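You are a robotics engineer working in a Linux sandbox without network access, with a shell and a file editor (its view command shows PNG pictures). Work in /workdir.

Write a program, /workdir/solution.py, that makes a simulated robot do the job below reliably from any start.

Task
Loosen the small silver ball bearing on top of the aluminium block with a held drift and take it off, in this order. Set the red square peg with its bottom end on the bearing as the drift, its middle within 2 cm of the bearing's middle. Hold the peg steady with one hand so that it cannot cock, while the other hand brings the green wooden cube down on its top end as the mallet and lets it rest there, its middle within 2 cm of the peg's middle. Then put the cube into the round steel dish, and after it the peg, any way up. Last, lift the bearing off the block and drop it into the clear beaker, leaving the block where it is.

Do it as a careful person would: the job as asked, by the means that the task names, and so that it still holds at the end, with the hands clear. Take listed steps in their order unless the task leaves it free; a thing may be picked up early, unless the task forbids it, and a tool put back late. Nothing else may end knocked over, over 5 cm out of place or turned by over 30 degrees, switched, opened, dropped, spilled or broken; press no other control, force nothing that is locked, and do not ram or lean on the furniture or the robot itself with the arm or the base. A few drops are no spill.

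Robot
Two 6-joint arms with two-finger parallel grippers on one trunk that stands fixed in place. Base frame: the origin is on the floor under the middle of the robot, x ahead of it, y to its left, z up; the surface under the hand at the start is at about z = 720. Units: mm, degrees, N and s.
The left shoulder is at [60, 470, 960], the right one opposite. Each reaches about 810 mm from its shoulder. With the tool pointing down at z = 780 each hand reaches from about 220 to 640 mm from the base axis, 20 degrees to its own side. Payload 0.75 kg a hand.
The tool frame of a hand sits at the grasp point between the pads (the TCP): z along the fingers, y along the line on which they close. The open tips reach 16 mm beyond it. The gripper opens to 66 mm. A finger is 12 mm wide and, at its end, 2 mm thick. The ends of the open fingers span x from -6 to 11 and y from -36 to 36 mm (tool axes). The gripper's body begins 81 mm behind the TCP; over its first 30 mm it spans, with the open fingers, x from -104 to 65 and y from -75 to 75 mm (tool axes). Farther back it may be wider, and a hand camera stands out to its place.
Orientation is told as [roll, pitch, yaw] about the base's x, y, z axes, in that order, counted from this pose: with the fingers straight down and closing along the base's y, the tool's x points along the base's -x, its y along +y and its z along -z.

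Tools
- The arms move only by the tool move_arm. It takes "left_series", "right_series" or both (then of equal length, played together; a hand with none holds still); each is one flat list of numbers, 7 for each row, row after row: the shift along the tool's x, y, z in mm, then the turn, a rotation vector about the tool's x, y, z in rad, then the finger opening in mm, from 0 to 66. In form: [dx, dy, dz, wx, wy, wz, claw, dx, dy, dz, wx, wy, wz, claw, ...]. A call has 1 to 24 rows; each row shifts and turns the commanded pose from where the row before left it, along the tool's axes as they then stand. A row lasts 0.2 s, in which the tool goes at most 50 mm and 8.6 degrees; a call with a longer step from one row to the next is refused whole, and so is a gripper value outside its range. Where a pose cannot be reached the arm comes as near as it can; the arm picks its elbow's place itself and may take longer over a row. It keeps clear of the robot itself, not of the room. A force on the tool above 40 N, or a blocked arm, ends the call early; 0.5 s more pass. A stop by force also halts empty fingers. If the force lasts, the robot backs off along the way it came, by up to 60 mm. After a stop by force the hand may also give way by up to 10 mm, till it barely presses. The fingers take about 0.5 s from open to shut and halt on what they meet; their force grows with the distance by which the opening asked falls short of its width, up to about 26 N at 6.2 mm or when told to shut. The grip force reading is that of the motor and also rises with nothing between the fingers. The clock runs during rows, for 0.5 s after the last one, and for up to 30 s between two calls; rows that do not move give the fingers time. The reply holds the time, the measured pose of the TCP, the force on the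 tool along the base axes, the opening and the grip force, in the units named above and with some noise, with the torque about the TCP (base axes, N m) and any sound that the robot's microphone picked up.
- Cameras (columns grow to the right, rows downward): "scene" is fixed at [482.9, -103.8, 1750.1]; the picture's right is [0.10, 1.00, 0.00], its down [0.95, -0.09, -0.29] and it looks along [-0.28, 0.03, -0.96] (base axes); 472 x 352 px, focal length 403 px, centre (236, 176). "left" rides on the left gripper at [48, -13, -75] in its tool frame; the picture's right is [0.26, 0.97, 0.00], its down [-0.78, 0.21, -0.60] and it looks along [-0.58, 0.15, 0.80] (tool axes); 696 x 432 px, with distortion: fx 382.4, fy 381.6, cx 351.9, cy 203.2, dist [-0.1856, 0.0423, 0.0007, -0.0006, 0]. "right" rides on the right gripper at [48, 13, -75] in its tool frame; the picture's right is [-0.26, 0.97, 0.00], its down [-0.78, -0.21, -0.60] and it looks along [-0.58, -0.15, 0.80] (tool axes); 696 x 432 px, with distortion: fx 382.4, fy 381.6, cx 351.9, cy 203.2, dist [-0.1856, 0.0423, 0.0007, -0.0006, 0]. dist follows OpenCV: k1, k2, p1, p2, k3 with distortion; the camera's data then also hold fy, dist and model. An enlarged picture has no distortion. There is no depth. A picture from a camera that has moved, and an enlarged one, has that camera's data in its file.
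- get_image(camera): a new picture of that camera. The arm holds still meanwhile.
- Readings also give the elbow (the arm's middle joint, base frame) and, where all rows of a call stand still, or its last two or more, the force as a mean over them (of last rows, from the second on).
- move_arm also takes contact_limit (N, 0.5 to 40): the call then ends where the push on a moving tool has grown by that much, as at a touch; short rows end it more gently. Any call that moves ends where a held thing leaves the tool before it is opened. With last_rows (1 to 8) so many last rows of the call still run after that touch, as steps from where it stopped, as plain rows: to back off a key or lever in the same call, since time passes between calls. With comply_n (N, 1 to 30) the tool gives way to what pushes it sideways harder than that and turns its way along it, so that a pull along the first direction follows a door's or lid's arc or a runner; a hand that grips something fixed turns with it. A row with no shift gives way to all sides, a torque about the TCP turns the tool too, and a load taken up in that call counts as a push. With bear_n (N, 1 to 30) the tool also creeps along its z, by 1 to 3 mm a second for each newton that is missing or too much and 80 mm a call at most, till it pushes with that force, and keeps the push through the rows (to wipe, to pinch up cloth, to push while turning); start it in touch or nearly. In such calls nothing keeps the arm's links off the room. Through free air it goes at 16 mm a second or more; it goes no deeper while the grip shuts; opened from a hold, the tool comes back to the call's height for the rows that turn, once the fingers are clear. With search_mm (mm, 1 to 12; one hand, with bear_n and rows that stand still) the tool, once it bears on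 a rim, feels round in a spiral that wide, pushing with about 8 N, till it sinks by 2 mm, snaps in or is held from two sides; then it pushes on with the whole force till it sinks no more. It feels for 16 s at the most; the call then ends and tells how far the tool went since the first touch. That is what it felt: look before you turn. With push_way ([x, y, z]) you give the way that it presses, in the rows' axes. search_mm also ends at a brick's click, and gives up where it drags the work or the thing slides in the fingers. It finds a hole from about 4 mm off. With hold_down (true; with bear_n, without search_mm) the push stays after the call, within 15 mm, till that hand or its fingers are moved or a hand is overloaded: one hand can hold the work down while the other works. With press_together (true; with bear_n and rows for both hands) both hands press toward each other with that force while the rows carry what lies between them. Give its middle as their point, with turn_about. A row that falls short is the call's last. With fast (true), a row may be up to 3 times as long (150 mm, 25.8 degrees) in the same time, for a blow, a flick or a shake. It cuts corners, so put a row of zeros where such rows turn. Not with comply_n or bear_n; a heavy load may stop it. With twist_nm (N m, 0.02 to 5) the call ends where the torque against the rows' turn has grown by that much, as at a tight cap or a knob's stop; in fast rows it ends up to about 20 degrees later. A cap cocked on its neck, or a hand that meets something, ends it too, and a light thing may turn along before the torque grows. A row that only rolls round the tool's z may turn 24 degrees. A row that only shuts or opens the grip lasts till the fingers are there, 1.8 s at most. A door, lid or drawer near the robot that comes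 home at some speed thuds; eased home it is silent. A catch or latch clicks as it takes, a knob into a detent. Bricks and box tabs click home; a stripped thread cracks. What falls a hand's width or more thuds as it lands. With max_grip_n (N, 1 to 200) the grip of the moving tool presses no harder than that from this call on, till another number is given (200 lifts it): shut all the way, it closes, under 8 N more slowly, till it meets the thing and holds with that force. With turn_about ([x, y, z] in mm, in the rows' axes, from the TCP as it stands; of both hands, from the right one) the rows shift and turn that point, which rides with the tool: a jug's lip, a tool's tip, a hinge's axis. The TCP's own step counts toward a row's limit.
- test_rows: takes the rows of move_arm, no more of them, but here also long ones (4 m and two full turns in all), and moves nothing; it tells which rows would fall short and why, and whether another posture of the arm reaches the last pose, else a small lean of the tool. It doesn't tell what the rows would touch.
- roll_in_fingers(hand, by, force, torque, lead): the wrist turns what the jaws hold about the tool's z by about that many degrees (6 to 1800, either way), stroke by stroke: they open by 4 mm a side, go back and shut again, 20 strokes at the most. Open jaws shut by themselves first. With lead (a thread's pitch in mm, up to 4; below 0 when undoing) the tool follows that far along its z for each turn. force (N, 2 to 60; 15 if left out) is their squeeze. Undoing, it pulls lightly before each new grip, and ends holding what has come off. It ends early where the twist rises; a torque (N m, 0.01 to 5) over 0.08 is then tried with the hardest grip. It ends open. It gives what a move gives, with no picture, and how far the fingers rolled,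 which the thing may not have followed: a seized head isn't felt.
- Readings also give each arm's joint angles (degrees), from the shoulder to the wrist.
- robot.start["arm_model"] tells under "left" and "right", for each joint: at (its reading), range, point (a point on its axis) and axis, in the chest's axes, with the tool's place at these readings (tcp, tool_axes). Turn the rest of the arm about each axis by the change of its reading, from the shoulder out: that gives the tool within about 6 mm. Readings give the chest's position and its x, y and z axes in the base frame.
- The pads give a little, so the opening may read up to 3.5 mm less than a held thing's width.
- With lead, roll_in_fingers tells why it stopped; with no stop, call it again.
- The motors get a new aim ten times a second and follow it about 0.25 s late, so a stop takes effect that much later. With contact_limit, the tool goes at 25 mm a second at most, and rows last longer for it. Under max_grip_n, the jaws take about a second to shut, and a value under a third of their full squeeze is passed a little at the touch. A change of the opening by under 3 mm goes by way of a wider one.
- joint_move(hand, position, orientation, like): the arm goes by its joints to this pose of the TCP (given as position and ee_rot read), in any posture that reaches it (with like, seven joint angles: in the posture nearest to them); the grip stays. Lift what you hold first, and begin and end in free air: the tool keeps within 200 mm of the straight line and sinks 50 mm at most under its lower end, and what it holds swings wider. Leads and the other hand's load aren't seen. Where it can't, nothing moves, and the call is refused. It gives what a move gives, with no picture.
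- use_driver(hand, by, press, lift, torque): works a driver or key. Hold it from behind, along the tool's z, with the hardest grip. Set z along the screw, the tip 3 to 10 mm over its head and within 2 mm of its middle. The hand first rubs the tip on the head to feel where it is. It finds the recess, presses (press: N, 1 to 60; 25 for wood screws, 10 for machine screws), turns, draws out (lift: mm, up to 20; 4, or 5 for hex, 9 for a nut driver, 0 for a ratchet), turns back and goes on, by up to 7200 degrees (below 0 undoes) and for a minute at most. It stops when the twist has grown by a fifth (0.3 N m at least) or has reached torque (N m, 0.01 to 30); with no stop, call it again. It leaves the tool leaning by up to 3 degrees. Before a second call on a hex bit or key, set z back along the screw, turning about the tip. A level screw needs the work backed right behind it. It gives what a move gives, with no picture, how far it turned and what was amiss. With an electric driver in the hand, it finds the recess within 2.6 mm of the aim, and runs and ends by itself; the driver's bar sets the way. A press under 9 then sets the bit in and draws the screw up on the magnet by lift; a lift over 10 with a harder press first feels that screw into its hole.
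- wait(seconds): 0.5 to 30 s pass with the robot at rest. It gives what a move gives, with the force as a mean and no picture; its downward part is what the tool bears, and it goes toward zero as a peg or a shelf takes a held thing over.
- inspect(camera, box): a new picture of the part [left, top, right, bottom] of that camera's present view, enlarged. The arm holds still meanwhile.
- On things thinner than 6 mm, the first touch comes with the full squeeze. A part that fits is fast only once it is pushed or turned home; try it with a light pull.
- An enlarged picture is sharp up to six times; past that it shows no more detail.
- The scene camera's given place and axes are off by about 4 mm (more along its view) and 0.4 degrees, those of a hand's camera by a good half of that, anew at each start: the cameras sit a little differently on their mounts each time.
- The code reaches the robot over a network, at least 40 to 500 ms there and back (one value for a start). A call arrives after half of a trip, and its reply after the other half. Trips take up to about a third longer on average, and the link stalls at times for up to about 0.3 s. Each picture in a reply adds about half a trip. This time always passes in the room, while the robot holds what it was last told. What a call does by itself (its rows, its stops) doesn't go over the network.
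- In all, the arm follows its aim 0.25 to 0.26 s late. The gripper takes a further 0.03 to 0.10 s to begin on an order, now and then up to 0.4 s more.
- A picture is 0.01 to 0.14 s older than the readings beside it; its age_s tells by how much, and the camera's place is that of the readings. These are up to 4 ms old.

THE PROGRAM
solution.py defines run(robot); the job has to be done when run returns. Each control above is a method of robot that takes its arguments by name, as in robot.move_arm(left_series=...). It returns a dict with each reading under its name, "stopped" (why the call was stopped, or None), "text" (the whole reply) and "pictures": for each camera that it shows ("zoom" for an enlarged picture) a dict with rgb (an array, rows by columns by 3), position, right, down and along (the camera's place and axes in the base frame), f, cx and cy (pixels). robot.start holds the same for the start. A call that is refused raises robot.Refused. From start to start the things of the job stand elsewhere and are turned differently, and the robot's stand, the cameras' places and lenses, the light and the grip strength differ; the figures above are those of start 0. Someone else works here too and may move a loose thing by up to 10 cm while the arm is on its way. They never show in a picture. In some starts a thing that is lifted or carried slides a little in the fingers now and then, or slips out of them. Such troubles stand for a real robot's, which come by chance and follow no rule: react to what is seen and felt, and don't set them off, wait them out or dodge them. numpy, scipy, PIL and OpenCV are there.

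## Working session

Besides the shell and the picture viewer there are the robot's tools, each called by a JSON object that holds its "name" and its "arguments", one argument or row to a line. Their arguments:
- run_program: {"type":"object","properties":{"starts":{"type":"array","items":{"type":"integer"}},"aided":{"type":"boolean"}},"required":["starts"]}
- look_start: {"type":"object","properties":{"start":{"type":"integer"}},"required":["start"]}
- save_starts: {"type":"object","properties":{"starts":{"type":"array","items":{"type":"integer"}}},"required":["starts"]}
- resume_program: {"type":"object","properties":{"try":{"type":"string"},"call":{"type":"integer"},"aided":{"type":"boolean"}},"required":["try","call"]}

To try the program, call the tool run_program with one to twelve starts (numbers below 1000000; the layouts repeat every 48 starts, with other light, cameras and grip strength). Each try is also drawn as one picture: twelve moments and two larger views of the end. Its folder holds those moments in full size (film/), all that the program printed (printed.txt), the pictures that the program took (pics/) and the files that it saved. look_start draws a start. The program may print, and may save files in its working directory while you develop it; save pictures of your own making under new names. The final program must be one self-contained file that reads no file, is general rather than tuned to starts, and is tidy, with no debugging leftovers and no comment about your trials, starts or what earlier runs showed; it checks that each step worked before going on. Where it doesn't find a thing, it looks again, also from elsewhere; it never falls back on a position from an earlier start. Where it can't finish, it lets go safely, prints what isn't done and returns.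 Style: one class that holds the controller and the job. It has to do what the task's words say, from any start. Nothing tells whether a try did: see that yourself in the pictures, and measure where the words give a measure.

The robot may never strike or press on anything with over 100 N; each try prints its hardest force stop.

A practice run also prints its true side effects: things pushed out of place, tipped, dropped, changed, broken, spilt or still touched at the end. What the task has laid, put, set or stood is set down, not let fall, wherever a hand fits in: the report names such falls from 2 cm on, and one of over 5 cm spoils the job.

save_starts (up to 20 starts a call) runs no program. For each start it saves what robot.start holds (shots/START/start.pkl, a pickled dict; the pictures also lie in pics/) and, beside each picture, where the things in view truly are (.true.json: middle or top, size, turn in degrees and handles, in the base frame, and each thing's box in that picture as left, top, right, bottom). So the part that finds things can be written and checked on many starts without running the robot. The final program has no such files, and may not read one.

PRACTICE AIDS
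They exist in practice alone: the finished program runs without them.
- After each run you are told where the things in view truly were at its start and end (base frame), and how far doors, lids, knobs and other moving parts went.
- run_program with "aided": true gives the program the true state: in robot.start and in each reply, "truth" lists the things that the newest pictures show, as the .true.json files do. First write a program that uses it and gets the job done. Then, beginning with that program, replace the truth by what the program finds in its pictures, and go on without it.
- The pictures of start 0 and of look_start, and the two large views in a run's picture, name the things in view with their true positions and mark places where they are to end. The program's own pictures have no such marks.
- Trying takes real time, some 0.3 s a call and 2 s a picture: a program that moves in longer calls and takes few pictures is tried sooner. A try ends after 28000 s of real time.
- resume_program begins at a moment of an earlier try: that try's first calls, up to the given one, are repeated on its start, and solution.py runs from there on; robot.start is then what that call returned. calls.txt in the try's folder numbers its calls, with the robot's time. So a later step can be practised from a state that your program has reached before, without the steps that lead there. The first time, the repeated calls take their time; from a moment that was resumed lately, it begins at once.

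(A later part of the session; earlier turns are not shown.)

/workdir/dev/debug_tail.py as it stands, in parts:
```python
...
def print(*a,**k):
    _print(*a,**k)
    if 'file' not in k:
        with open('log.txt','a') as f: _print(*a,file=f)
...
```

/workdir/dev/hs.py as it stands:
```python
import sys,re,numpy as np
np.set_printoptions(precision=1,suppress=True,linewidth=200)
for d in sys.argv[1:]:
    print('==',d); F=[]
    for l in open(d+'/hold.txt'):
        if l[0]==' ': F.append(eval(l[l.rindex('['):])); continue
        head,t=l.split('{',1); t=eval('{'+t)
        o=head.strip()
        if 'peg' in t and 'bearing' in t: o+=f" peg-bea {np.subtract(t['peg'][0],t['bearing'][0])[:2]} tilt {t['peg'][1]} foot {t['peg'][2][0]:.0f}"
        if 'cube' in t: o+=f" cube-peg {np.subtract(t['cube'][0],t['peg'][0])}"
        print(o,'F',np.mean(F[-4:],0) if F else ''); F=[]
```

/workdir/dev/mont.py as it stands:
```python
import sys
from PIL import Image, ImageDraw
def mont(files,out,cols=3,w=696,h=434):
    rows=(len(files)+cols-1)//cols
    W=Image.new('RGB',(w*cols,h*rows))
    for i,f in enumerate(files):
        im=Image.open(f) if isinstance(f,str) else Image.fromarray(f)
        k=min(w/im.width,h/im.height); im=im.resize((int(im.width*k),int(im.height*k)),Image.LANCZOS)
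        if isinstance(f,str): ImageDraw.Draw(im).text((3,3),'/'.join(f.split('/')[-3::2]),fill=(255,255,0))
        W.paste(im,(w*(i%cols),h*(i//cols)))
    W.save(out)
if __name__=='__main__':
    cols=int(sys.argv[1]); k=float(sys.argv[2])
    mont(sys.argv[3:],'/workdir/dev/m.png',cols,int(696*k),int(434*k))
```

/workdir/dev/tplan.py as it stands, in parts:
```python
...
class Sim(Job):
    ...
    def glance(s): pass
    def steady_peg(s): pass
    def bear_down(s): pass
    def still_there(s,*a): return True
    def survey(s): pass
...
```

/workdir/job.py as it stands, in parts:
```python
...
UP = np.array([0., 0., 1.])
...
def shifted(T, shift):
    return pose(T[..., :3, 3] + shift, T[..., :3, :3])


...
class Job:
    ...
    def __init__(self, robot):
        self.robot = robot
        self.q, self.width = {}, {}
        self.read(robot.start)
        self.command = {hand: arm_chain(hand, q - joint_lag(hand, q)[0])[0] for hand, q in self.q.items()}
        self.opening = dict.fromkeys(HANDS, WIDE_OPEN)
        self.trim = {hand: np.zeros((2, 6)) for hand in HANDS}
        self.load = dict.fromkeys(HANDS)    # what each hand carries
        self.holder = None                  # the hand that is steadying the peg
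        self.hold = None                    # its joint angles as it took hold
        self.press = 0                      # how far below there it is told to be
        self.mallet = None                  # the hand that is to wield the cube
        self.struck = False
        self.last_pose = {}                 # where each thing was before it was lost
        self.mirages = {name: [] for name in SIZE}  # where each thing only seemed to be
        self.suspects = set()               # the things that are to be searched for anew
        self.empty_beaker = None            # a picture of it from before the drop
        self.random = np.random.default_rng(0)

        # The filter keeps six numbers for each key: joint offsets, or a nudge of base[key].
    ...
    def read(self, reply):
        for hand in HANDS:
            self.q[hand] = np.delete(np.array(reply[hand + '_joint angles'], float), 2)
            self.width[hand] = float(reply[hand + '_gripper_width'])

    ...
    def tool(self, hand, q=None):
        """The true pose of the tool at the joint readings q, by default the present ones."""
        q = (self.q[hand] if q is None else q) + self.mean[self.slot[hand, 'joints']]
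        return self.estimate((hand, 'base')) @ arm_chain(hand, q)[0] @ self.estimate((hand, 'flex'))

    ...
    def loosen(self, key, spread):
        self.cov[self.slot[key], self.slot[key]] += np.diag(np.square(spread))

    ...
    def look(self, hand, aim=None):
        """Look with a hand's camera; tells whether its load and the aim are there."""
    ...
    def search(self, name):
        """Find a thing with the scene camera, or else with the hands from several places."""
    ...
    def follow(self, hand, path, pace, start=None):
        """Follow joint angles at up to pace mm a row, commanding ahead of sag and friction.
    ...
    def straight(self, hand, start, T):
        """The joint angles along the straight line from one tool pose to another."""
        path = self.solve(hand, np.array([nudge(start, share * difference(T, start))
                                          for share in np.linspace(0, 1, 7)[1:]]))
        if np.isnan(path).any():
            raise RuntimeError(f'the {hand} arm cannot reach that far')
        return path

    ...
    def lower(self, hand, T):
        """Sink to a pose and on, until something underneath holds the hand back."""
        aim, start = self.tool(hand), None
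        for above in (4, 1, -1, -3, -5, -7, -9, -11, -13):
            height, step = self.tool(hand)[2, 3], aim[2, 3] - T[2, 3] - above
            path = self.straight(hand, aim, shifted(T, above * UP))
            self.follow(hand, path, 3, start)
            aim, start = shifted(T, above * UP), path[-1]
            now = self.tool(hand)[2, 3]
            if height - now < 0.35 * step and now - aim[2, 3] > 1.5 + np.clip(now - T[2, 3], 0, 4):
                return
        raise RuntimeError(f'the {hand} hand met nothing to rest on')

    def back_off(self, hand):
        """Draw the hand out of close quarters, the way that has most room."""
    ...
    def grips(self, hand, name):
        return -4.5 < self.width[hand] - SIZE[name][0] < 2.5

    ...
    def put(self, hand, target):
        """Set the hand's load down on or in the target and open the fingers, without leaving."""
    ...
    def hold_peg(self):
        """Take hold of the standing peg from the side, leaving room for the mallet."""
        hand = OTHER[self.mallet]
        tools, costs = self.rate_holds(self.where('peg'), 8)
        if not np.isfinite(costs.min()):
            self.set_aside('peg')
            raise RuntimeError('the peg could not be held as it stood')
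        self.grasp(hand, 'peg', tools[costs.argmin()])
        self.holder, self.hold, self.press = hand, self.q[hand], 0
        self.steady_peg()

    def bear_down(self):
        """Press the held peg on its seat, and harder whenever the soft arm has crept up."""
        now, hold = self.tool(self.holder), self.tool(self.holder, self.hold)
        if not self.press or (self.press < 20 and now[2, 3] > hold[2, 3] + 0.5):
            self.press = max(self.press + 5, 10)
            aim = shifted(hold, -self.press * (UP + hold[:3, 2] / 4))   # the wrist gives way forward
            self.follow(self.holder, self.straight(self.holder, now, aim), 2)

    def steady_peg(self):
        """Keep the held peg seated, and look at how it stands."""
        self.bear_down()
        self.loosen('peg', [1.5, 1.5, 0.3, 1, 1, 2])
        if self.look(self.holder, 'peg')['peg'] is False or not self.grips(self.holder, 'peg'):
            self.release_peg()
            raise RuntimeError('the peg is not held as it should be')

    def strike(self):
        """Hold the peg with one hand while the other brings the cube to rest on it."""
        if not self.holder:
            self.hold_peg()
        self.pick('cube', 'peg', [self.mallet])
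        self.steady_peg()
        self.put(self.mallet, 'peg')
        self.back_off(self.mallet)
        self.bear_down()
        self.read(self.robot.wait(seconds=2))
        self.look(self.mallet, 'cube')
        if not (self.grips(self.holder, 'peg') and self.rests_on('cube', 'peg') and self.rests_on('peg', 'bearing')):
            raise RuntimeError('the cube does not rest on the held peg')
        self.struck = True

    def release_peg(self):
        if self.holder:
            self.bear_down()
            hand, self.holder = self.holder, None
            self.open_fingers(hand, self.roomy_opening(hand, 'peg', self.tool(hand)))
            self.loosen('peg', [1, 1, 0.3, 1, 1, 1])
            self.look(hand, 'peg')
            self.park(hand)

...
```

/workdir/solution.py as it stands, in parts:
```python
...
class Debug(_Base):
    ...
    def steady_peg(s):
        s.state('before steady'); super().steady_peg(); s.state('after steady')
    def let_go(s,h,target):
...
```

{"name": "run_program", "arguments": {
  "starts": [24005,24006,24007,24008,24009,24010,24011,24012,24013,24014,24015,24016],
  "aided": true
}}

```text
start 24005: the program ran to its end; ended at 411 s after 223 calls; force stops 0; side effects: none; picture: runs/036_start24005/film.png
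truly, at the start (base frame, mm): square peg middle [310.0, 21.0, 757.0], turned -155.0 degrees; ball bearing middle [420.0, -50.0, 769.0], turned -90.0 degrees; wooden cube middle [401.0, -190.0, 740.0], turned 83.0 degrees; steel parts dish middle [271.0, -101.0, 741.0], turned 3.0 degrees; lab beaker middle [410.0, 180.0, 767.0], turned -134.0 degrees; aluminium block middle [420.0, -50.0, 743.0], turned -90.0 degrees
truly, at the end (base frame, mm): square peg middle [298.0, -100.0, 771.0], turned 179.0 degrees; ball bearing middle [407.0, 182.0, 727.0], turned -89.0 degrees; wooden cube middle [248.0, -100.0, 754.0], turned 179.0 degrees; steel parts dish middle [271.0, -101.0, 741.0], turned 3.0 degrees; lab beaker middle [410.0, 180.0, 767.0], turned -134.0 degrees; log book middle [458.0, 810.0, 1060.0], turned -88.0 degrees; video lead middle [616.0, 458.0, 755.0]; computer tower middle [460.0, 812.0, 888.0], turned -90.0 degrees
The job is done.

start 24006: the program ran to its end; ended at 401 s after 216 calls; force stops 0; side effects: none; picture: runs/036_start24006/film.png
truly, at the start (base frame, mm): square peg middle [463.0, 65.0, 757.0], turned 77.0 degrees; ball bearing middle [420.0, 0.0, 769.0], turned -90.0 degrees; wooden cube middle [435.0, -226.0, 740.0], turned 140.0 degrees; steel parts dish middle [286.0, -146.0, 741.0], turned -146.0 degrees; lab beaker middle [342.0, 237.0, 767.0], turned -155.0 degrees; aluminium block middle [420.0, 0.0, 743.0], turned -90.0 degrees
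truly, at the end (base frame, mm): square peg middle [264.0, -133.0, 771.0], turned 148.0 degrees; ball bearing middle [340.0, 235.0, 727.0], turned -90.0 degrees; wooden cube middle [308.0, -158.0, 754.0], turned -30.0 degrees; steel parts dish middle [286.0, -146.0, 741.0], turned -146.0 degrees; lab beaker middle [342.0, 237.0, 767.0], turned -155.0 degrees; video lead middle [616.0, 507.0, 755.0]; log book middle [458.0, 860.0, 1060.0], turned -88.0 degrees
The job is done.

start 24007: the program ran to its end; ended at 429 s after 230 calls; force stops 0; side effects: none; picture: runs/036_start24007/film.png
truly, at the start (base frame, mm): square peg middle [495.0, 132.0, 757.0], turned 99.0 degrees; ball bearing middle [370.0, -50.0, 769.0], turned -90.0 degrees; wooden cube middle [452.0, -83.0, 740.0], turned 49.0 degrees; steel parts dish middle [331.0, -254.0, 741.0], turned -40.0 degrees; lab beaker middle [216.0, 125.0, 767.0], turned 75.0 degrees; aluminium block middle [370.0, -50.0, 743.0], turned -90.0 degrees; keyboard middle [650.0, 190.0, 733.0], turned -87.0 degrees
truly, at the end (base frame, mm): square peg middle [310.0, -264.0, 771.0], turned 120.0 degrees; ball bearing middle [219.0, 128.0, 727.0], turned -92.0 degrees; wooden cube middle [352.0, -240.0, 754.0], turned 30.0 degrees; steel parts dish middle [331.0, -254.0, 741.0], turned -40.0 degrees; lab beaker middle [216.0, 125.0, 767.0], turned 75.0 degrees; log book middle [408.0, 810.0, 1060.0], turned -88.0 degrees; video lead middle [566.0, 458.0, 755.0]; computer tower middle [410.0, 812.0, 888.0], turned -90.0 degrees
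The job is done.

start 24008: the program ran to its end; ended at 399 s after 212 calls; force stops 0; side effects: none; picture: runs/036_start24008/film.png
truly, at the start (base frame, mm): square peg middle [417.0, 28.0, 757.0], turned -51.0 degrees; ball bearing middle [370.0, -50.0, 769.0], turned -90.0 degrees; wooden cube middle [499.0, -169.0, 740.0], turned -87.0 degrees; steel parts dish middle [286.0, -264.0, 741.0], turned 94.0 degrees; lab beaker middle [391.0, 145.0, 767.0], turned -63.0 degrees; aluminium block middle [370.0, -50.0, 743.0], turned -90.0 degrees; keyboard middle [650.0, 190.0, 733.0], turned -87.0 degrees; computer mouse middle [670.0, -140.0, 739.0], turned -98.0 degrees
truly, at the end (base frame, mm): square peg middle [309.0, -276.0, 771.0], turned 60.0 degrees; wooden cube middle [264.0, -251.0, 754.0], turned -31.0 degrees; steel parts dish middle [286.0, -264.0, 741.0], turned 94.0 degrees; lab beaker middle [391.0, 145.0, 767.0], turned -63.0 degrees; log book middle [408.0, 810.0, 1060.0], turned -88.0 degrees; video lead middle [566.0, 457.0, 755.0]; computer tower middle [410.0, 812.0, 888.0], turned -90.0 degrees
The job is done.

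start 24009: the program ran to its end; ended at 477 s after 250 calls; force stops 0; side effects: none; picture: runs/036_start24009/film.png
truly, at the start (base frame, mm): square peg middle [493.0, 209.0, 757.0], turned 29.0 degrees; ball bearing middle [420.0, -50.0, 769.0], turned -90.0 degrees; wooden cube middle [479.0, -346.0, 740.0], turned -108.0 degrees; steel parts dish middle [260.0, -84.0, 741.0], turned 95.0 degrees; lab beaker middle [341.0, 96.0, 767.0], turned 86.0 degrees; aluminium block middle [420.0, -50.0, 743.0], turned -90.0 degrees
truly, at the end (base frame, mm): square peg middle [239.0, -99.0, 771.0], turned -60.0 degrees; ball bearing middle [334.0, 108.0, 727.0], turned -95.0 degrees; wooden cube middle [280.0, -74.0, 754.0], turned -150.0 degrees; steel parts dish middle [260.0, -84.0, 741.0], turned 95.0 degrees; lab beaker middle [341.0, 96.0, 767.0], turned 86.0 degrees; log book middle [458.0, 810.0, 1060.0], turned -88.0 degrees; video lead middle [616.0, 458.0, 755.0]; computer tower middle [460.0, 812.0, 888.0], turned -90.0 degrees
Setback: the grasp of the bearing failed.
The job is done.

start 24010: the program ran to its end; ended at 394 s after 220 calls; force stops 0; side effects: none; picture: runs/036_start24010/film.png
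truly, at the start (base frame, mm): square peg middle [513.0, 36.0, 757.0], turned 16.0 degrees; ball bearing middle [470.0, -50.0, 769.0], turned -90.0 degrees; wooden cube middle [484.0, -297.0, 740.0], turned 59.0 degrees; steel parts dish middle [308.0, -103.0, 741.0], turned -113.0 degrees; lab beaker middle [276.0, 154.0, 767.0], turned -65.0 degrees; aluminium block middle [470.0, -50.0, 743.0], turned -90.0 degrees
truly, at the end (base frame, mm): square peg middle [284.0, -103.0, 771.0], turned -1.0 degrees; ball bearing middle [275.0, 157.0, 727.0], turned -91.0 degrees; wooden cube middle [333.0, -103.0, 754.0], turned -90.0 degrees; steel parts dish middle [308.0, -103.0, 741.0], turned -113.0 degrees; lab beaker middle [276.0, 154.0, 767.0], turned -65.0 degrees; log book middle [508.0, 810.0, 1060.0], turned -88.0 degrees; computer tower middle [510.0, 812.0, 888.0], turned -90.0 degrees; video lead middle [666.0, 457.0, 755.0]
The job is done.

start 24011: the program ran to its end; ended at 422 s after 214 calls; force stops 0; side effects: none; picture: runs/036_start24011/film.png
truly, at the start (base frame, mm): square peg middle [545.0, 82.0, 757.0], turned 135.0 degrees; ball bearing middle [470.0, -50.0, 769.0], turned -90.0 degrees; wooden cube middle [549.0, -220.0, 740.0], turned -132.0 degrees; steel parts dish middle [364.0, -296.0, 741.0], turned 40.0 degrees; lab beaker middle [447.0, 184.0, 767.0], turned -6.0 degrees; aluminium block middle [470.0, -50.0, 743.0], turned -90.0 degrees
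truly, at the end (base frame, mm): square peg middle [377.0, -317.0, 771.0], turned -150.0 degrees; wooden cube middle [351.0, -274.0, 754.0], turned -60.0 degrees; steel parts dish middle [364.0, -296.0, 741.0], turned 40.0 degrees; lab beaker middle [447.0, 184.0, 767.0], turned -6.0 degrees; log book middle [508.0, 810.0, 1060.0], turned -88.0 degrees; computer tower middle [510.0, 812.0, 888.0], turned -90.0 degrees; video lead middle [666.0, 458.0, 755.0]
The job is done.

start 24012: the program ran to its end; ended at 455 s after 214 calls; force stops 0; side effects: none; picture: runs/036_start24012/film.png
truly, at the start (base frame, mm): square peg middle [436.0, 161.0, 757.0], turned -42.0 degrees; ball bearing middle [420.0, -50.0, 769.0], turned -90.0 degrees; wooden cube middle [445.0, -196.0, 740.0], turned 46.0 degrees; steel parts dish middle [295.0, -171.0, 741.0], turned -82.0 degrees; lab beaker middle [306.0, 46.0, 767.0], turned 141.0 degrees; aluminium block middle [420.0, -50.0, 743.0], turned -90.0 degrees
truly, at the end (base frame, mm): square peg middle [272.0, -158.0, 771.0], turned 150.0 degrees; ball bearing middle [305.0, 48.0, 727.0], turned -85.0 degrees; wooden cube middle [316.0, -184.0, 754.0], turned -30.0 degrees; steel parts dish middle [295.0, -171.0, 741.0], turned -82.0 degrees; lab beaker middle [306.0, 46.0, 767.0], turned 141.0 degrees; log book middle [458.0, 810.0, 1060.0], turned -88.0 degrees; video lead middle [616.0, 457.0, 755.0]; computer tower middle [460.0, 812.0, 888.0], turned -90.0 degrees
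The job is done.

start 24013: the program ran to its end; ended at 418 s after 218 calls; force stops 0; side effects: none; picture: runs/036_start24013/film.png
truly, at the start (base frame, mm): square peg middle [454.0, 120.0, 757.0], turned 125.0 degrees; ball bearing middle [470.0, 0.0, 769.0], turned -90.0 degrees; wooden cube middle [493.0, -191.0, 740.0], turned -123.0 degrees; steel parts dish middle [304.0, -217.0, 741.0], turned 133.0 degrees; lab beaker middle [310.0, 132.0, 767.0], turned 165.0 degrees; aluminium block middle [470.0, 0.0, 743.0], turned -90.0 degrees
truly, at the end (base frame, mm): square peg middle [319.0, -237.0, 771.0], turned -60.0 degrees; ball bearing middle [308.0, 132.0, 727.0], turned -85.0 degrees; wooden cube middle [292.0, -196.0, 754.0], turned 30.0 degrees; steel parts dish middle [304.0, -217.0, 741.0], turned 133.0 degrees; lab beaker middle [310.0, 132.0, 767.0], turned 165.0 degrees; log book middle [508.0, 860.0, 1060.0], turned -88.0 degrees; video lead middle [666.0, 508.0, 755.0]
The job is done.

start 24014: the program ran to its end; ended at 417 s after 218 calls; force stops 0; side effects: none; picture: runs/036_start24014/film.png
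truly, at the start (base frame, mm): square peg middle [339.0, 140.0, 757.0], turned 151.0 degrees; ball bearing middle [470.0, 0.0, 769.0], turned -90.0 degrees; wooden cube middle [496.0, -194.0, 740.0], turned 166.0 degrees; steel parts dish middle [301.0, -45.0, 741.0], turned -174.0 degrees; lab beaker middle [308.0, 249.0, 767.0], turned 29.0 degrees; aluminium block middle [470.0, 0.0, 743.0], turned -90.0 degrees
truly, at the end (base frame, mm): square peg middle [275.0, -46.0, 771.0], turned -180.0 degrees; ball bearing middle [308.0, 253.0, 727.0], turned 149.0 degrees; wooden cube middle [326.0, -44.0, 754.0], turned 90.0 degrees; steel parts dish middle [301.0, -45.0, 741.0], turned -174.0 degrees; lab beaker middle [308.0, 249.0, 767.0], turned 29.0 degrees; log book middle [508.0, 860.0, 1060.0], turned -88.0 degrees; video lead middle [666.0, 508.0, 755.0]
The job is done.

start 24015: the program ran to its end; ended at 478 s after 240 calls; force stops 0; side effects: none; picture: runs/036_start24015/film.png
truly, at the start (base frame, mm): square peg middle [342.0, -3.0, 757.0], turned 151.0 degrees; ball bearing middle [420.0, -50.0, 769.0], turned -90.0 degrees; wooden cube middle [424.0, -145.0, 740.0], turned -176.0 degrees; steel parts dish middle [295.0, -263.0, 741.0], turned 81.0 degrees; lab beaker middle [417.0, 150.0, 767.0], turned -158.0 degrees; aluminium block middle [420.0, -50.0, 743.0], turned -90.0 degrees
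truly, at the end (base frame, mm): square peg middle [317.0, -277.0, 771.0], turned 150.0 degrees; wooden cube middle [275.0, -252.0, 754.0], turned -119.0 degrees; steel parts dish middle [295.0, -263.0, 741.0], turned 81.0 degrees; lab beaker middle [417.0, 150.0, 767.0], turned -158.0 degrees; log book middle [458.0, 810.0, 1060.0], turned -88.0 degrees; video lead middle [616.0, 457.0, 755.0]; computer tower middle [460.0, 812.0, 888.0], turned -90.0 degrees
The job is done.

start 24016: the program ran to its end; ended at 524 s after 238 calls; force stops 0; side effects: none; picture: runs/036_start24016/film.png
truly, at the start (base frame, mm): square peg middle [461.0, 189.0, 757.0], turned -127.0 degrees; ball bearing middle [420.0, 0.0, 769.0], turned -90.0 degrees; wooden cube middle [342.0, -149.0, 740.0], turned 157.0 degrees; steel parts dish middle [271.0, -278.0, 741.0], turned 90.0 degrees; lab beaker middle [318.0, 202.0, 767.0], turned -101.0 degrees; aluminium block middle [420.0, 0.0, 743.0], turned -90.0 degrees
truly, at the end (base frame, mm): square peg middle [271.0, -253.0, 771.0], turned 180.0 degrees; wooden cube middle [272.0, -302.0, 754.0], turned -90.0 degrees; steel parts dish middle [271.0, -278.0, 741.0], turned 90.0 degrees; lab beaker middle [318.0, 202.0, 767.0], turned -101.0 degrees; video lead middle [616.0, 508.0, 755.0]; log book middle [458.0, 860.0, 1060.0], turned -88.0 degrees
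The job is done.
```

```bash
cd /workdir && cp job.py solution.py; python3 dev/hs.py runs/036_* | grep -E "==|after steady|STRUCK|opening" | sed 's/after steady/steady/; s/ opening//' | cut -c1-140; grep -A14 "GRASP .* bearing" runs/036_start24009/log.txt | head -24 | cut -c1-170
```

```text
== runs/036_start24005
109s steady [-2.  -1.2 -0.5 -1.  -0.7 -0.4 10. ] peg-bea [ 0. -2.] tilt 1 foot 773 F [-1.4  4.9  3.8]
130s steady [-1.7 -1.  -0.4 -1.  -0.6 -0.2 10. ] peg-bea [ 0. -2.] tilt 1 foot 773 F 
166s STRUCK [-0.4 -0.9 -0.6 -0.7 -0.7 -0.1 10. ] peg-bea [ 0. -2.] tilt 1 foot 773 cube-peg [ 0.  0. 57.] F [-0.4 -0.2  2.5]
249s before [-0.4 -0.9 -0.6 -0.7 -0.6 -0.1 10. ] peg-bea [ 0. -2.] tilt 0 foot 773 F [-0.1  0.2  2.1]
253s after [-1.  -0.5 -2.2 -0.6 -0.1 -0.  10. ] peg-bea [ 0. -3.] tilt 0 foot 773 F 
== runs/036_start24006
114s steady [ 1.   1.3  0.2 -0.8 -0.1  0.2 10. ] peg-bea [-1. -1.] tilt 1 foot 773 F [ 2.5 -4.3  1.4]
135s steady [ 1.1  2.4  0.3 -0.7 -0.2  0.2 10. ] peg-bea [-1. -1.] tilt 1 foot 773 F 
174s STRUCK [ 1.4  2.1 -0.1 -0.6 -0.3  0.3 10. ] peg-bea [-1.  0.] tilt 1 foot 773 cube-peg [ 1.  0. 58.] F [ 0.  -0.8  1.6]
243s before [ 1.4  2.1 -0.1 -0.6 -0.3  0.3 10. ] peg-bea [-1. -1.] tilt 0 foot 773 F [0.5 0.7 1.7]
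247s after [ 1.   2.6 -0.9 -0.3 -0.6 -0.  10. ] peg-bea [-1. -1.] tilt 0 foot 773 F 
== runs/036_start24007
172s steady [ 1.5 -0.6 -0.8 -0.9 -0.3  0.2 10. ] peg-bea [ 3. -1.] tilt 1 foot 773 F [-0.6 -2.9  2.1]
191s steady [ 1.9  0.4 -0.6 -0.7 -0.5  0.  10. ] peg-bea [ 2. -1.] tilt 1 foot 773 F 
223s STRUCK [ 2.4 -0.4 -0.6 -0.8 -0.4  0.  10. ] peg-bea [ 3. -1.] tilt 1 foot 773 cube-peg [-1.  1. 57.] F [0.2 0.1 1.7]
280s before [ 2.4 -0.4 -0.6 -0.8 -0.4  0.  10. ] peg-bea [ 3. -1.] tilt 1 foot 773 F [0.2 0.1 2. ]
284s after [ 2.4  0.6 -2.7 -0.4 -0.7  0.  10. ] peg-bea [ 2. -1.] tilt 0 foot 773 F 
== runs/036_start24008
123s steady [-0.6 -0.6 -0.2 -0.5 -0.7 -0.2 10. ] peg-bea [-1. -1.] tilt 1 foot 773 F [0.4 3.1 2.6]
143s steady [-0.7 -1.1 -0.2 -0.7 -0.6  0.  10. ] peg-bea [-1. -1.] tilt 1 foot 773 F 
181s STRUCK [-0.5 -2.4 -0.2 -0.8 -0.6  0.  10. ] peg-bea [-1. -1.] tilt 1 foot 773 cube-peg [-1.  2. 57.] F [0.1 0.1 2. ]
242s before [-0.5 -2.6 -0.  -0.8 -0.6 -0.  10. ] peg-bea [-1. -1.] tilt 1 foot 773 F [-0.1 -0.1  2.3]
246s after [-1.3 -1.6 -2.3 -0.9  0.1  0.2 10. ] peg-bea [-1. -1.] tilt 0 foot 773 F 
== runs/036_start24009
132s steady [ 2.8 -1.1  0.2 -1.2 -0.4  0.3 10. ] peg-bea [-1.  0.] tilt 1 foot 773 F [ 14.6 -12.7   0.4]
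158s steady [ 2.8  0.4 -0.1 -1.4 -0.1  0.5 15. ] peg-bea [0. 1.] tilt 1 foot 773 F [0.8 0.  5.1]
200s STRUCK [ 4.7 -0.3  0.6 -1.5 -1.  -0.2 20. ] peg-bea [-1.  1.] tilt 2 foot 773 cube-peg [ 0. -1. 57.] F [-5.2  3.   7.3]
264s before [ 6.9  0.2  0.7 -1.7 -0.9 -0.  20. ] peg-bea [0. 2.] tilt 2 foot 773 F [-0.2 -0.1  6.9]
268s after [ 6.9  0.2  0.7 -1.7 -0.9 -0.  20. ] peg-bea [0. 1.] tilt 0 foot 773 F 
== runs/036_start24010
112s steady [ 1.1  1.8 -0.5 -0.8 -0.2  0.1 10. ] peg-bea [ 2. -1.] tilt 1 foot 773 F [ 3.1 -2.6 -0.9]
132s steady [ 0.6  2.  -0.4 -0.7 -0.2  0.  10. ] peg-bea [ 3. -1.] tilt 1 foot 773 F 
178s STRUCK [ 1.   1.2  0.  -0.6 -0.4  0.  10. ] peg-bea [3. 0.] tilt 0 foot 773 cube-peg [ 3. -1. 57.] F [-0.3  0.   1.3]
244s before [ 1.   1.2  0.  -0.6 -0.3  0.1 10. ] peg-bea [3. 0.] tilt 0 foot 773 F [0.6 0.5 1.4]
248s after [ 0.6  1.3 -0.9 -0.5 -0.7 -0.2 10. ] peg-bea [ 3. -1.] tilt 0 foot 773 F 
== runs/036_start24011
134s steady [-1.1 -0.2 -0.5 -0.5 -0.8 -0.  10. ] peg-bea [ 1. -1.] tilt 1 foot 773 F [-2.4  2.5  0.8]
156s steady [-1.  -0.4 -0.7 -0.7 -0.4 -0.  10. ] peg-bea [2. 0.] tilt 1 foot 773 F 
194s STRUCK [-0.5 -1.1 -0.7 -0.5 -0.4 -0.1 10. ] peg-bea [ 1. -1.] tilt 1 foot 773 cube-peg [-1.  2. 57.] F [ 0.4 -0.   1.5]
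263s before [-0.4 -1.2  0.4 -0.7 -0.4 -0.  10. ] peg-bea [ 1. -1.] tilt 0 foot 773 F [ 0.  -0.2  1.3]
267s after [-1.2 -1.5 -0.9 -0.8 -0.4 -0.3 10. ] peg-bea [ 2. -1.] tilt 0 foot 773 F 
== runs/036_start24012
139s steady [ 1.5 -1.4  0.3 -1.1 -0.2  0.1 10. ] peg-bea [ 3. -2.] tilt 1 foot 773 F [ 10.9 -11.1   0.5]
169s steady [ 2.6 -0.8  0.5 -1.  -0.4 -0.1 15. ] peg-bea [ 3. -2.] tilt 1 foot 773 F [-5.4  4.3  5.1]
210s STRUCK [ 3.9 -1.3  0.1 -1.6 -0.5  0.2 20. ] peg-bea [ 3. -2.] tilt 1 foot 773 cube-peg [-1.  2. 57.] F [ 6.8 -5.3  3.9]
284s before [ 3.1 -0.3  0.4 -1.4 -0.6  0.  20. ] peg-bea [ 3. -2.] tilt 1 foot 773 F [0.1 0.1 6. ]
288s after [ 1.6  2.2 -5.6 -0.8 -1.  -0.3 20. ] peg-bea [ 2. -2.] tilt 0 foot 773 F 
== runs/036_start24013
126s steady [-0.2  0.  -0.5 -0.9 -0.4 -0.2 10. ] peg-bea [-1. -2.] tilt 1 foot 773 F [1.5 0.1 2.4]
153s steady [ 0.1  0.2 -0.5 -0.9 -0.4 -0.1 10. ] peg-bea [-1. -3.] tilt 1 foot 773 F 
193s STRUCK [ 0.5 -0.2 -0.3 -0.8 -0.6 -0.1 10. ] peg-bea [-1. -3.] tilt 1 foot 773 cube-peg [ 0.  1. 57.] F [ 0.4 -0.2  1.9]
254s before [ 0.5 -0.2 -0.3 -0.8 -0.6 -0.1 10. ] peg-bea [-1. -3.] tilt 0 foot 773 F [ 0.1 -0.4  1.9]
258s after [ 0.4 -0.  -1.2 -0.8 -0.5 -0.  10. ] peg-bea [ 0. -3.] tilt 0 foot 773 F 
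== runs/036_start24014
121s steady [ 2.   0.6 -0.5 -0.6 -0.4  0.2 10. ] peg-bea [ 0. -1.] tilt 1 foot 773 F [-6.1  2.5  1.6]
146s steady [ 2.2  1.3 -0.3 -0.6 -0.6  0.  10. ] peg-bea [ 0. -1.] tilt 1 foot 773 F 
188s STRUCK [ 2.   0.6 -1.  -0.6 -0.5  0.  10. ] peg-bea [ 0. -1.] tilt 1 foot 773 cube-peg [ 0.  1. 57.] F [ 0.2 -0.   1.2]
258s before [ 2.   0.6 -1.  -0.6 -0.5  0.  10. ] peg-bea [ 0. -1.] tilt 1 foot 773 F [0.1 0.2 1.7]
266s after [ 2.3  0.8 -1.  -0.3 -0.7 -0.1 10. ] peg-bea [ 0. -1.] tilt 0 foot 773 F 
== runs/036_start24015
170s steady [-0.3 -0.5  1.  -0.9 -0.4 -0.2 10. ] peg-bea [ 0. -2.] tilt 1 foot 773 F [ 0.2 -0.6  1.9]
197s steady [-0.5 -2.4  0.7 -1.  -1.3 -0.4 15. ] peg-bea [ 0. -3.] tilt 1 foot 773 F [ 2.3 -6.6  3.6]
239s STRUCK [-0.9 -2.5  0.1 -0.8 -0.9 -0.5 15. ] peg-bea [ 0. -3.] tilt 1 foot 773 cube-peg [ 1.  1. 57.] F [-0.1 -0.1  4.3]
314s before [-0.9 -2.4 -0.  -0.9 -0.8 -0.4 15. ] peg-bea [ 0. -2.] tilt 1 foot 773 F [-0.2 -0.6  4.2]
318s after [-2.  -2.3 -0.8 -1.1 -0.4 -0.  15. ] peg-bea [ 0. -2.] tilt 0 foot 773 F 
== runs/036_start24016
145s steady [ 3.  -0.9  0.1 -1.  -0.1  0.4 10. ] peg-bea [ 3. -2.] tilt 1 foot 773 F [ 6.4 -5.8 -0.3]
178s steady [ 1.8  0.6  0.5 -0.7 -0.3  0.1 10. ] peg-bea [ 3. -2.] tilt 1 foot 773 F 
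230s STRUCK [ 1.8  0.3 -0.4 -0.7 -0.4  0.1 10. ] peg-bea [ 3. -2.] tilt 1 foot 773 cube-peg [ 2.  1. 57.] F [ 0.5 -0.2  1.5]
320s before [ 1.8  0.3 -0.4 -0.7 -0.5  0.  10. ] peg-bea [ 3. -2.] tilt 1 foot 773 F [-0.1 -0.5  1.8]
324s after [ 1.4  1.8 -2.7 -0.1 -0.8 -0.2 10. ] peg-bea [ 2. -2.] tilt 0 foot 773 F 
[164 350s] GRASP left bearing [423.6 -46.6 785.3] tilt 25 q [ 53.  53.  61.   6.  43. -10.]
[168 367s] look l bearing | fing 0.89/0, bear 0.74/9, bloc 0.84/3 |  pe[4 3 1] be[0 3 0] cu[5 2 0] 
[171 371s] look l bearing | fing 0.90/1, bear 0.73/1, bloc 0.85/1 |  pe[4 3 1] be[0 2 0] cu[5 2 0] 
[174 378s]   reach 3 [ 1.1 -1.6  4.9]
[175 378s] look l bearing | fing 0.90/1, bear 0.72/1, bloc 0.81/1 |  pe[4 3 1] be[0 2 0] cu[5 2 0] 
[179 387s]   lower 4 [-0.5 -1.4  1.7 -0.3 -0.2 -0.3] [-7.7, 11.3, 0.4]
Setback: the grasp of the bearing failed.
[193 407s] find scene bearing [437.  -61.4 769.3] [0.76]
[194 407s] look l  | fing 0.65/0, bloc 0.70/2, beak 0.61/0 |  pe[4 3 1] be[4 2 0] cu[5 2 0] 
[195 407s] look r  | fing 0.91/0, bloc 0.72/1, beak! 0.50/3 |  pe[4 3 1] be[4 2 0] cu[5 2 0] 
[196 407s] beaker change 0.000 med 0.002
[196 407s] GRASP left bearing [434.9 -58.  784.5] tilt 30 q [ 53.  54.  61.   8.  37. -11.]
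[200 424s] look l bearing | fing 0.92/0, bear 0.83/0, bloc 0.83/4 |  pe[4 3 1] be[2 2 0] cu[5 2 0] 
[203 428s] look l bearing | fing 0.89/0, bear 0.80/1 |  pe[4 3 1] be[2 2 0] cu[5 2 0] 
[205 432s] look l bearing | fing 0.92/0, bear 0.78/1 |  pe[4 3 1] be[2 2 0] cu[5 2 0] 
[210 442s]   lower 5 [ 3.2 -0.7 -0.6 -0.6 -0.3  0.2] [0.2, 0.3, -0.6]
[211 444s]   width 20.9 force 33.1
[213 448s] look l  |  |  pe[4 3 1] be[ 3  2 -1] cu[5 2 0] grip [ 6.4  0.  13.6][-149.2]
[213 448s] PUT left bearing beaker
[216 453s] look l beaker | beak 0.80/1, bloc 0.84/1 |  pe[4 3 1] be[2 2 0]t35 cu[5 2 0] grip [ 6.3  0.  13.9][-149.2]
[218 457s] look l beaker | beak 0.76/1 |  pe[4 3 1] be[2 2 0]t21 cu[5 2 0] grip [ 6.3  0.  13.8][-149.2]
[221 464s]   off [ -1.4  -1.5 -40.1] {'bearing': ([341.0, 96.0, 828.0], 21), 'beaker': ([341.0, 96.0, 767.0], 0)}
[226 475s] beaker change 0.282 med 0.027
[232 475s] beaker change 0.282 med 0.027
```

```bash
cd /workdir && ls runs/036_start24009/look_1[6-9]*.jpg runs/036_start24009/look_2[01]*.jpg; D=runs/036_start24009; python3 dev/mont.py 3 0.8 $D/look_171.jpg $D/look_175.jpg $D/look_205.jpg; sed -n 195,215p $D/calls.txt | tr '\n' ';'; grep -h -B1 -A3 "look . bearing" runs/036_*/log.txt | grep -A1 lower | grep -E "lower|width" | paste - - | grep "width 2[01]" | cut -c1-130
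```

```text
runs/036_start24009/look_168.jpg
runs/036_start24009/look_171.jpg
runs/036_start24009/look_175.jpg
runs/036_start24009/look_194.jpg
runs/036_start24009/look_195.jpg
runs/036_start24009/look_200.jpg
runs/036_start24009/look_203.jpg
runs/036_start24009/look_205.jpg
runs/036_start24009/look_213.jpg
runs/036_start24009/look_216.jpg
runs/036_start24009/look_218.jpg
195 387.2 s move_arm;196 389.4 s move_arm;197 392.4 s move_arm;198 394.0 s wait;199 397.2 s move_arm;200 398.8 s move_arm;201 404.4 s move_arm;202 407.0 s move_arm;203 407.1 s inspect;204 407.4 s inspect;205 407.6 s inspect;206 407.9 s inspect;207 408.1 s inspect;208 408.3 s inspect;209 408.5 s inspect;210 408.7 s get_image;211 409.1 s get_image;212 409.5 s inspect;213 421.8 s move_arm;214 424.0 s move_arm;215 424.1 s get_image;[185 380s]   width 20.8 force 20.4	[40 71s]   lower 4 [-0.3 -0.8  0.7 -0.5  0.1  0. ] [9.7, -10.9, 1.0]
[175 366s]   lower 4 [ 1.1 -0.7 -0.  -0.3 -0.3  0.1] [-4.5, 6.8, -0.7]	[176 368s]   width 20.9 force 31.9
[191 396s]   width 20.8 force 32.5	[43 78s]   lower 4 [-0.1 -0.  -1.2  0.1 -0.  -0. ] [1.7, 3.9, -0.8]
[172 364s]   lower 5 [ 0.8 -0.3 -0.9 -0.1 -0.1  0.1] [-9.0, 14.2, 1.6]	[173 367s]   width 20.9 force 32.3
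[210 442s]   lower 5 [ 3.2 -0.7 -0.6 -0.6 -0.3  0.2] [0.2, 0.3, -0.6]	[211 444s]   width 20.9 force 33.1
[180 362s]   width 20.7 force 33.0	[44 84s]   lower 4 [ 0.7 -0.2  0.3 -0.2 -0.1  0.2] [7.5, -12.0, 0.5]
[174 380s]   lower 4 [ 0.7 -1.1  0.7 -0.3 -0.3 -0.3] [-2.1, 3.0, -0.6]	[175 382s]   width 20.3 force 32.5
[174 413s]   width 20.2 force 32.3	[45 80s]   lower 4 [-0.  -2.2  0.5 -0.5 -0.  -0. ] [-12.5, 11.1, -2.0]
[177 379s]   lower 4 [-0.5 -1.1 -0.2 -0.1 -0.  -0.4] [-8.3, 8.9, -0.1]	[178 381s]   width 20.3 force 31.2
[179 385s]   width 21.1 force 30.7	[62 127s]   lower 4 [ 0.5 -0.4  0.2 -0.1 -0.1  0.2] [-9.2, -9.8, -4.6]
[199 437s]   lower 4 [ 0.4 -0.1 -0.2 -0.3 -0.   0.2] [-4.2, 5.3, -2.1]	[200 439s]   width 21.0 force 32.3
[200 485s]   width 20.8 force 32.7	
```

View /workdir/dev/m.png

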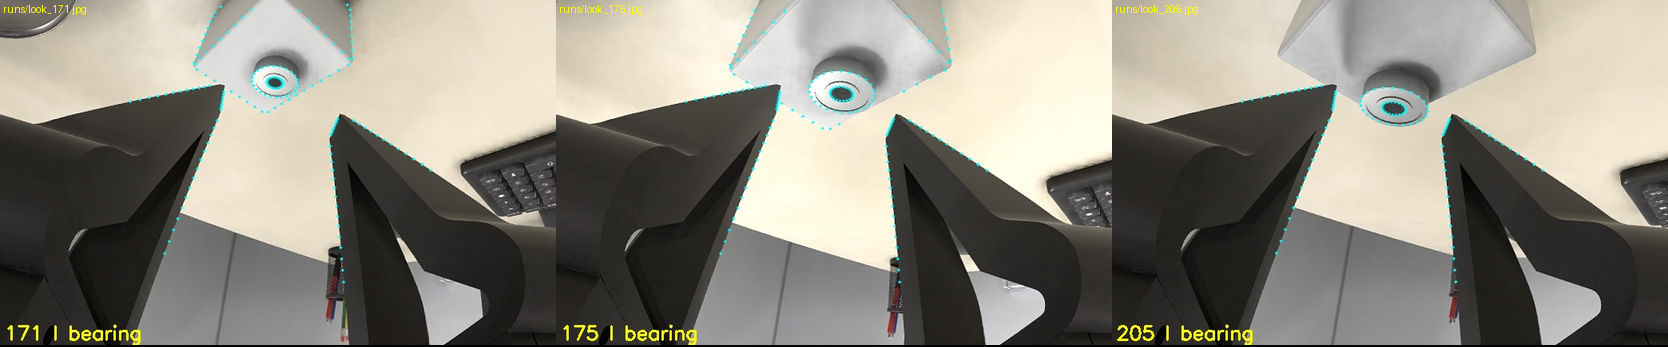

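```bash
cd /workdir && python3 - <<'EOF'
import glob,re,collections,numpy as np
D=collections.defaultdict(list)
for f in glob.glob('runs/0[23]*/log.txt'):
    if f[5:8] not in('020','026','028','031','032','036'): continue
    ctx=None
    for l in open(f):
        m=re.search(r'\] (GRASP \w+ (\w+)|PUT \w+ (\w+) (\w+))',l)
        if m: ctx='grasp '+m[2] if m[2] else m[3]+'>'+m[4]
        m=re.search(r'lower (\d+) \[([^\]]*)\]',l)
        if m: D[ctx].append([int(m[1])]+[float(x) for x in m[2].split()][:3])
for k,v in D.items():
    v=np.array(v); print(k,len(v),'calls',collections.Counter(v[:,0].astype(int).tolist()),'z',np.percentile(v[:,3],[0,10,50,90,100]).round(1),'side',np.percentile(np.hypot(v[:,1],v[:,2]),[50,90,100]).round(1),'>0.8:',(v[:,3]>.8).sum())
EOF
grep -l "grasp of the bearing failed" runs/*/printed.txt; ls runs/*/printed.txt | wc -l
```

```text
peg>bearing 49 calls Counter({4: 40, 5: 9}) z [-2.7 -0.6  0.4  1.1  3.9] side [1.4 2.5 4. ] >0.8: 11
cube>peg 48 calls Counter({4: 35, 5: 12, 6: 1}) z [-1.8 -0.8  0.   1.2  2.6] side [1.2 2.3 3.3] >0.8: 7
cube>dish 51 calls Counter({4: 44, 5: 6, 6: 1}) z [-1.  -0.4  0.1  0.8  1.6] side [1.7 2.9 3.8] >0.8: 5
peg>dish 37 calls Counter({4: 33, 5: 4}) z [-1.4 -0.8 -0.2  0.6  1.6] side [1.4 2.4 3.8] >0.8: 3
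grasp bearing 42 calls Counter({4: 29, 5: 11, 6: 2}) z [-1.4 -1.1 -0.4  0.7  2.7] side [1.5 2.5 3.9] >0.8: 4
peg>table 2 calls Counter({4: 2}) z [-0.6 -0.6 -0.5 -0.4 -0.4] side [1.2 1.5 1.6] >0.8: 0
grasp cube 6 calls Counter({4: 4, 5: 2}) z [-0.3 -0.2  0.   0.7  1. ] side [1.9 2.4 2.5] >0.8: 1
grasp peg 5 calls Counter({4: 4, 5: 1}) z [-0.3 -0.3  0.1  0.8  0.9] side [1.9 2.3 2.5] >0.8: 1
cube>table 10 calls Counter({4: 7, 5: 3}) z [-1.  -0.7 -0.2  0.2  0.3] side [2.1 2.7 2.9] >0.8: 0
bearing>table 1 calls Counter({4: 1}) z [-1.2 -1.2 -1.2 -1.2 -1.2] side [2.1 2.1 2.1] >0.8: 0
runs/036_start24009/printed.txt
172
```

```bash
cd /workdir && python3 - <<'EOF'
s=open('job.py').read()
def rep(a,b):
    global s
    assert s.count(a)==1,(s.count(a),a)
    s=s.replace(a,b)
rep("""        self.hold = None                    # its joint angles as it took hold
        self.press = 0                      # how far below there it is told to be
""","")
a=s.index("        self.holder, self.hold, self.press = hand"); b=s.index("    def strike(self):")
s=s[:a]+'''        self.holder, T = hand, self.tool(hand)
        # Bearing down keeps the peg seated while the soft arm creeps; the wrist gives way forward.
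        self.follow(hand, self.straight(hand, T, shifted(T, -12 * (UP + T[:3, 2] / 4))), 2)
        self.check_hold()

    def check_hold(self):
        """Look at how the held peg stands, and let go of it if it isn't in its place."""
        self.loosen('peg', [1.5, 1.5, 0.3, 1, 1, 2])
        if self.look(self.holder, 'peg')['peg'] is False or not self.grips(self.holder, 'peg'):
            self.release_peg()
            raise RuntimeError('the peg is not held as it should be')

'''+s[b:]
rep("""        self.steady_peg()
        self.put(self.mallet, 'peg')
        self.back_off(self.mallet)
        self.bear_down()
""","""        self.check_hold()
        self.put(self.mallet, 'peg')
        self.back_off(self.mallet)
""")
rep("""        if self.holder:
            self.bear_down()
            hand, self.holder = self.holder, None
            self.open_fingers""","""        hand, self.holder = self.holder, None
        if hand:
            self.open_fingers""")
rep("""            if height - now < 0.35 * step and now - aim[2, 3] > 1.5 + np.clip(now - T[2, 3], 0, 4):
""","""            early = np.clip(now - T[2, 3], 0, 2.5)      # an early halt may be a joint that sticks
            if height - now < 0.35 * step and now - aim[2, 3] > 1.5 + 2.5 * early:
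""")
open('job.py','w').write(s)
t=open('dev/tplan.py').read()
t=t.replace("    def steady_peg(s): pass\n    def bear_down(s): pass\n","""    def hold_peg(s):
        s.follow=lambda h,p,pace,start=None: Sim.follow(s,h,p,pace) if not s.holder else None
        super().hold_peg(); del s.follow
""")
open('dev/tplan.py','w').write(t)
EOF
grep -n "self.hold\b\|self.press\|steady_peg\|bear_down" job.py; diff dev/job_v11.py job.py; export OMP_NUM_THREADS=1 OPENBLAS_NUM_THREADS=1; cd dev; python3 tplan.py "[5]"; python3 -m pyflakes ../job.py 2>/dev/null
```

```text
456d455
<         self.hold = None                    # where it took hold
1073a1073,1078
>         if lies(name, T):
>             # A hand that leans sideways reaches farther out.
>             leans = (0, -8, 8, -15, 15)
>             tools = np.concatenate([shifted(T @ pose(np.zeros(3), turn(2, lean)) @ inverse(T) @ tools,
>                                             0.3 * abs(lean) * UP) for lean in leans])
>             cost = np.concatenate([cost + (lean / 5) ** 2 for lean in leans])
1337c1342,1343
<             if height - now < 0.35 * step and now - aim[2, 3] > 1.5 + np.clip(now - T[2, 3], 0, 4):
---
>             early = np.clip(now - T[2, 3], 0, 2.5)      # an early halt may be a joint that sticks
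>             if height - now < 0.35 * step and now - aim[2, 3] > 1.5 + 2.5 * early:
1548,1549c1554,1557
<         self.holder, self.hold = hand, self.tool(hand)
<         self.steady_peg()
---
>         self.holder, T = hand, self.tool(hand)
>         # Bearing down keeps the peg seated while the soft arm creeps; the wrist gives way forward.
>         self.follow(hand, self.straight(hand, T, shifted(T, -12 * (UP + T[:3, 2] / 4))), 2)
>         self.check_hold()
1551,1553c1559,1560
<     def steady_peg(self):
<         """Bear down lightly, so that the peg stays seated, and look at how it stands."""
<         self.follow(self.holder, self.straight(self.holder, self.tool(self.holder), shifted(self.hold, -2 * UP)), 2)
---
>     def check_hold(self):
>         """Look at how the held peg stands, and let go of it if it isn't in its place."""
1564,1565c1571
<         if self.tool(self.holder)[2, 3] > self.hold[2, 3] + 0.7:
<             self.steady_peg()
---
>         self.check_hold()
5 pe:r10/23/0.0 >bea:r10/67/0.0 pe:l-65/17/0.6 cu:r10/28/0.0 >peg:r10/20/0.0 cu:r5/22/0.1 >dis:r5/10/0.0 pe:r5/41/0.0 >dis:r5/17/0.0 be:l25/54/0.1 >bea:l-0/7/0.0 d6 7.4m 47 30s [54. 34.]  
```

```bash
cd /workdir && cp job.py dev/job_v13.py && cp job.py solution.py
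```

```text
(no output)
```

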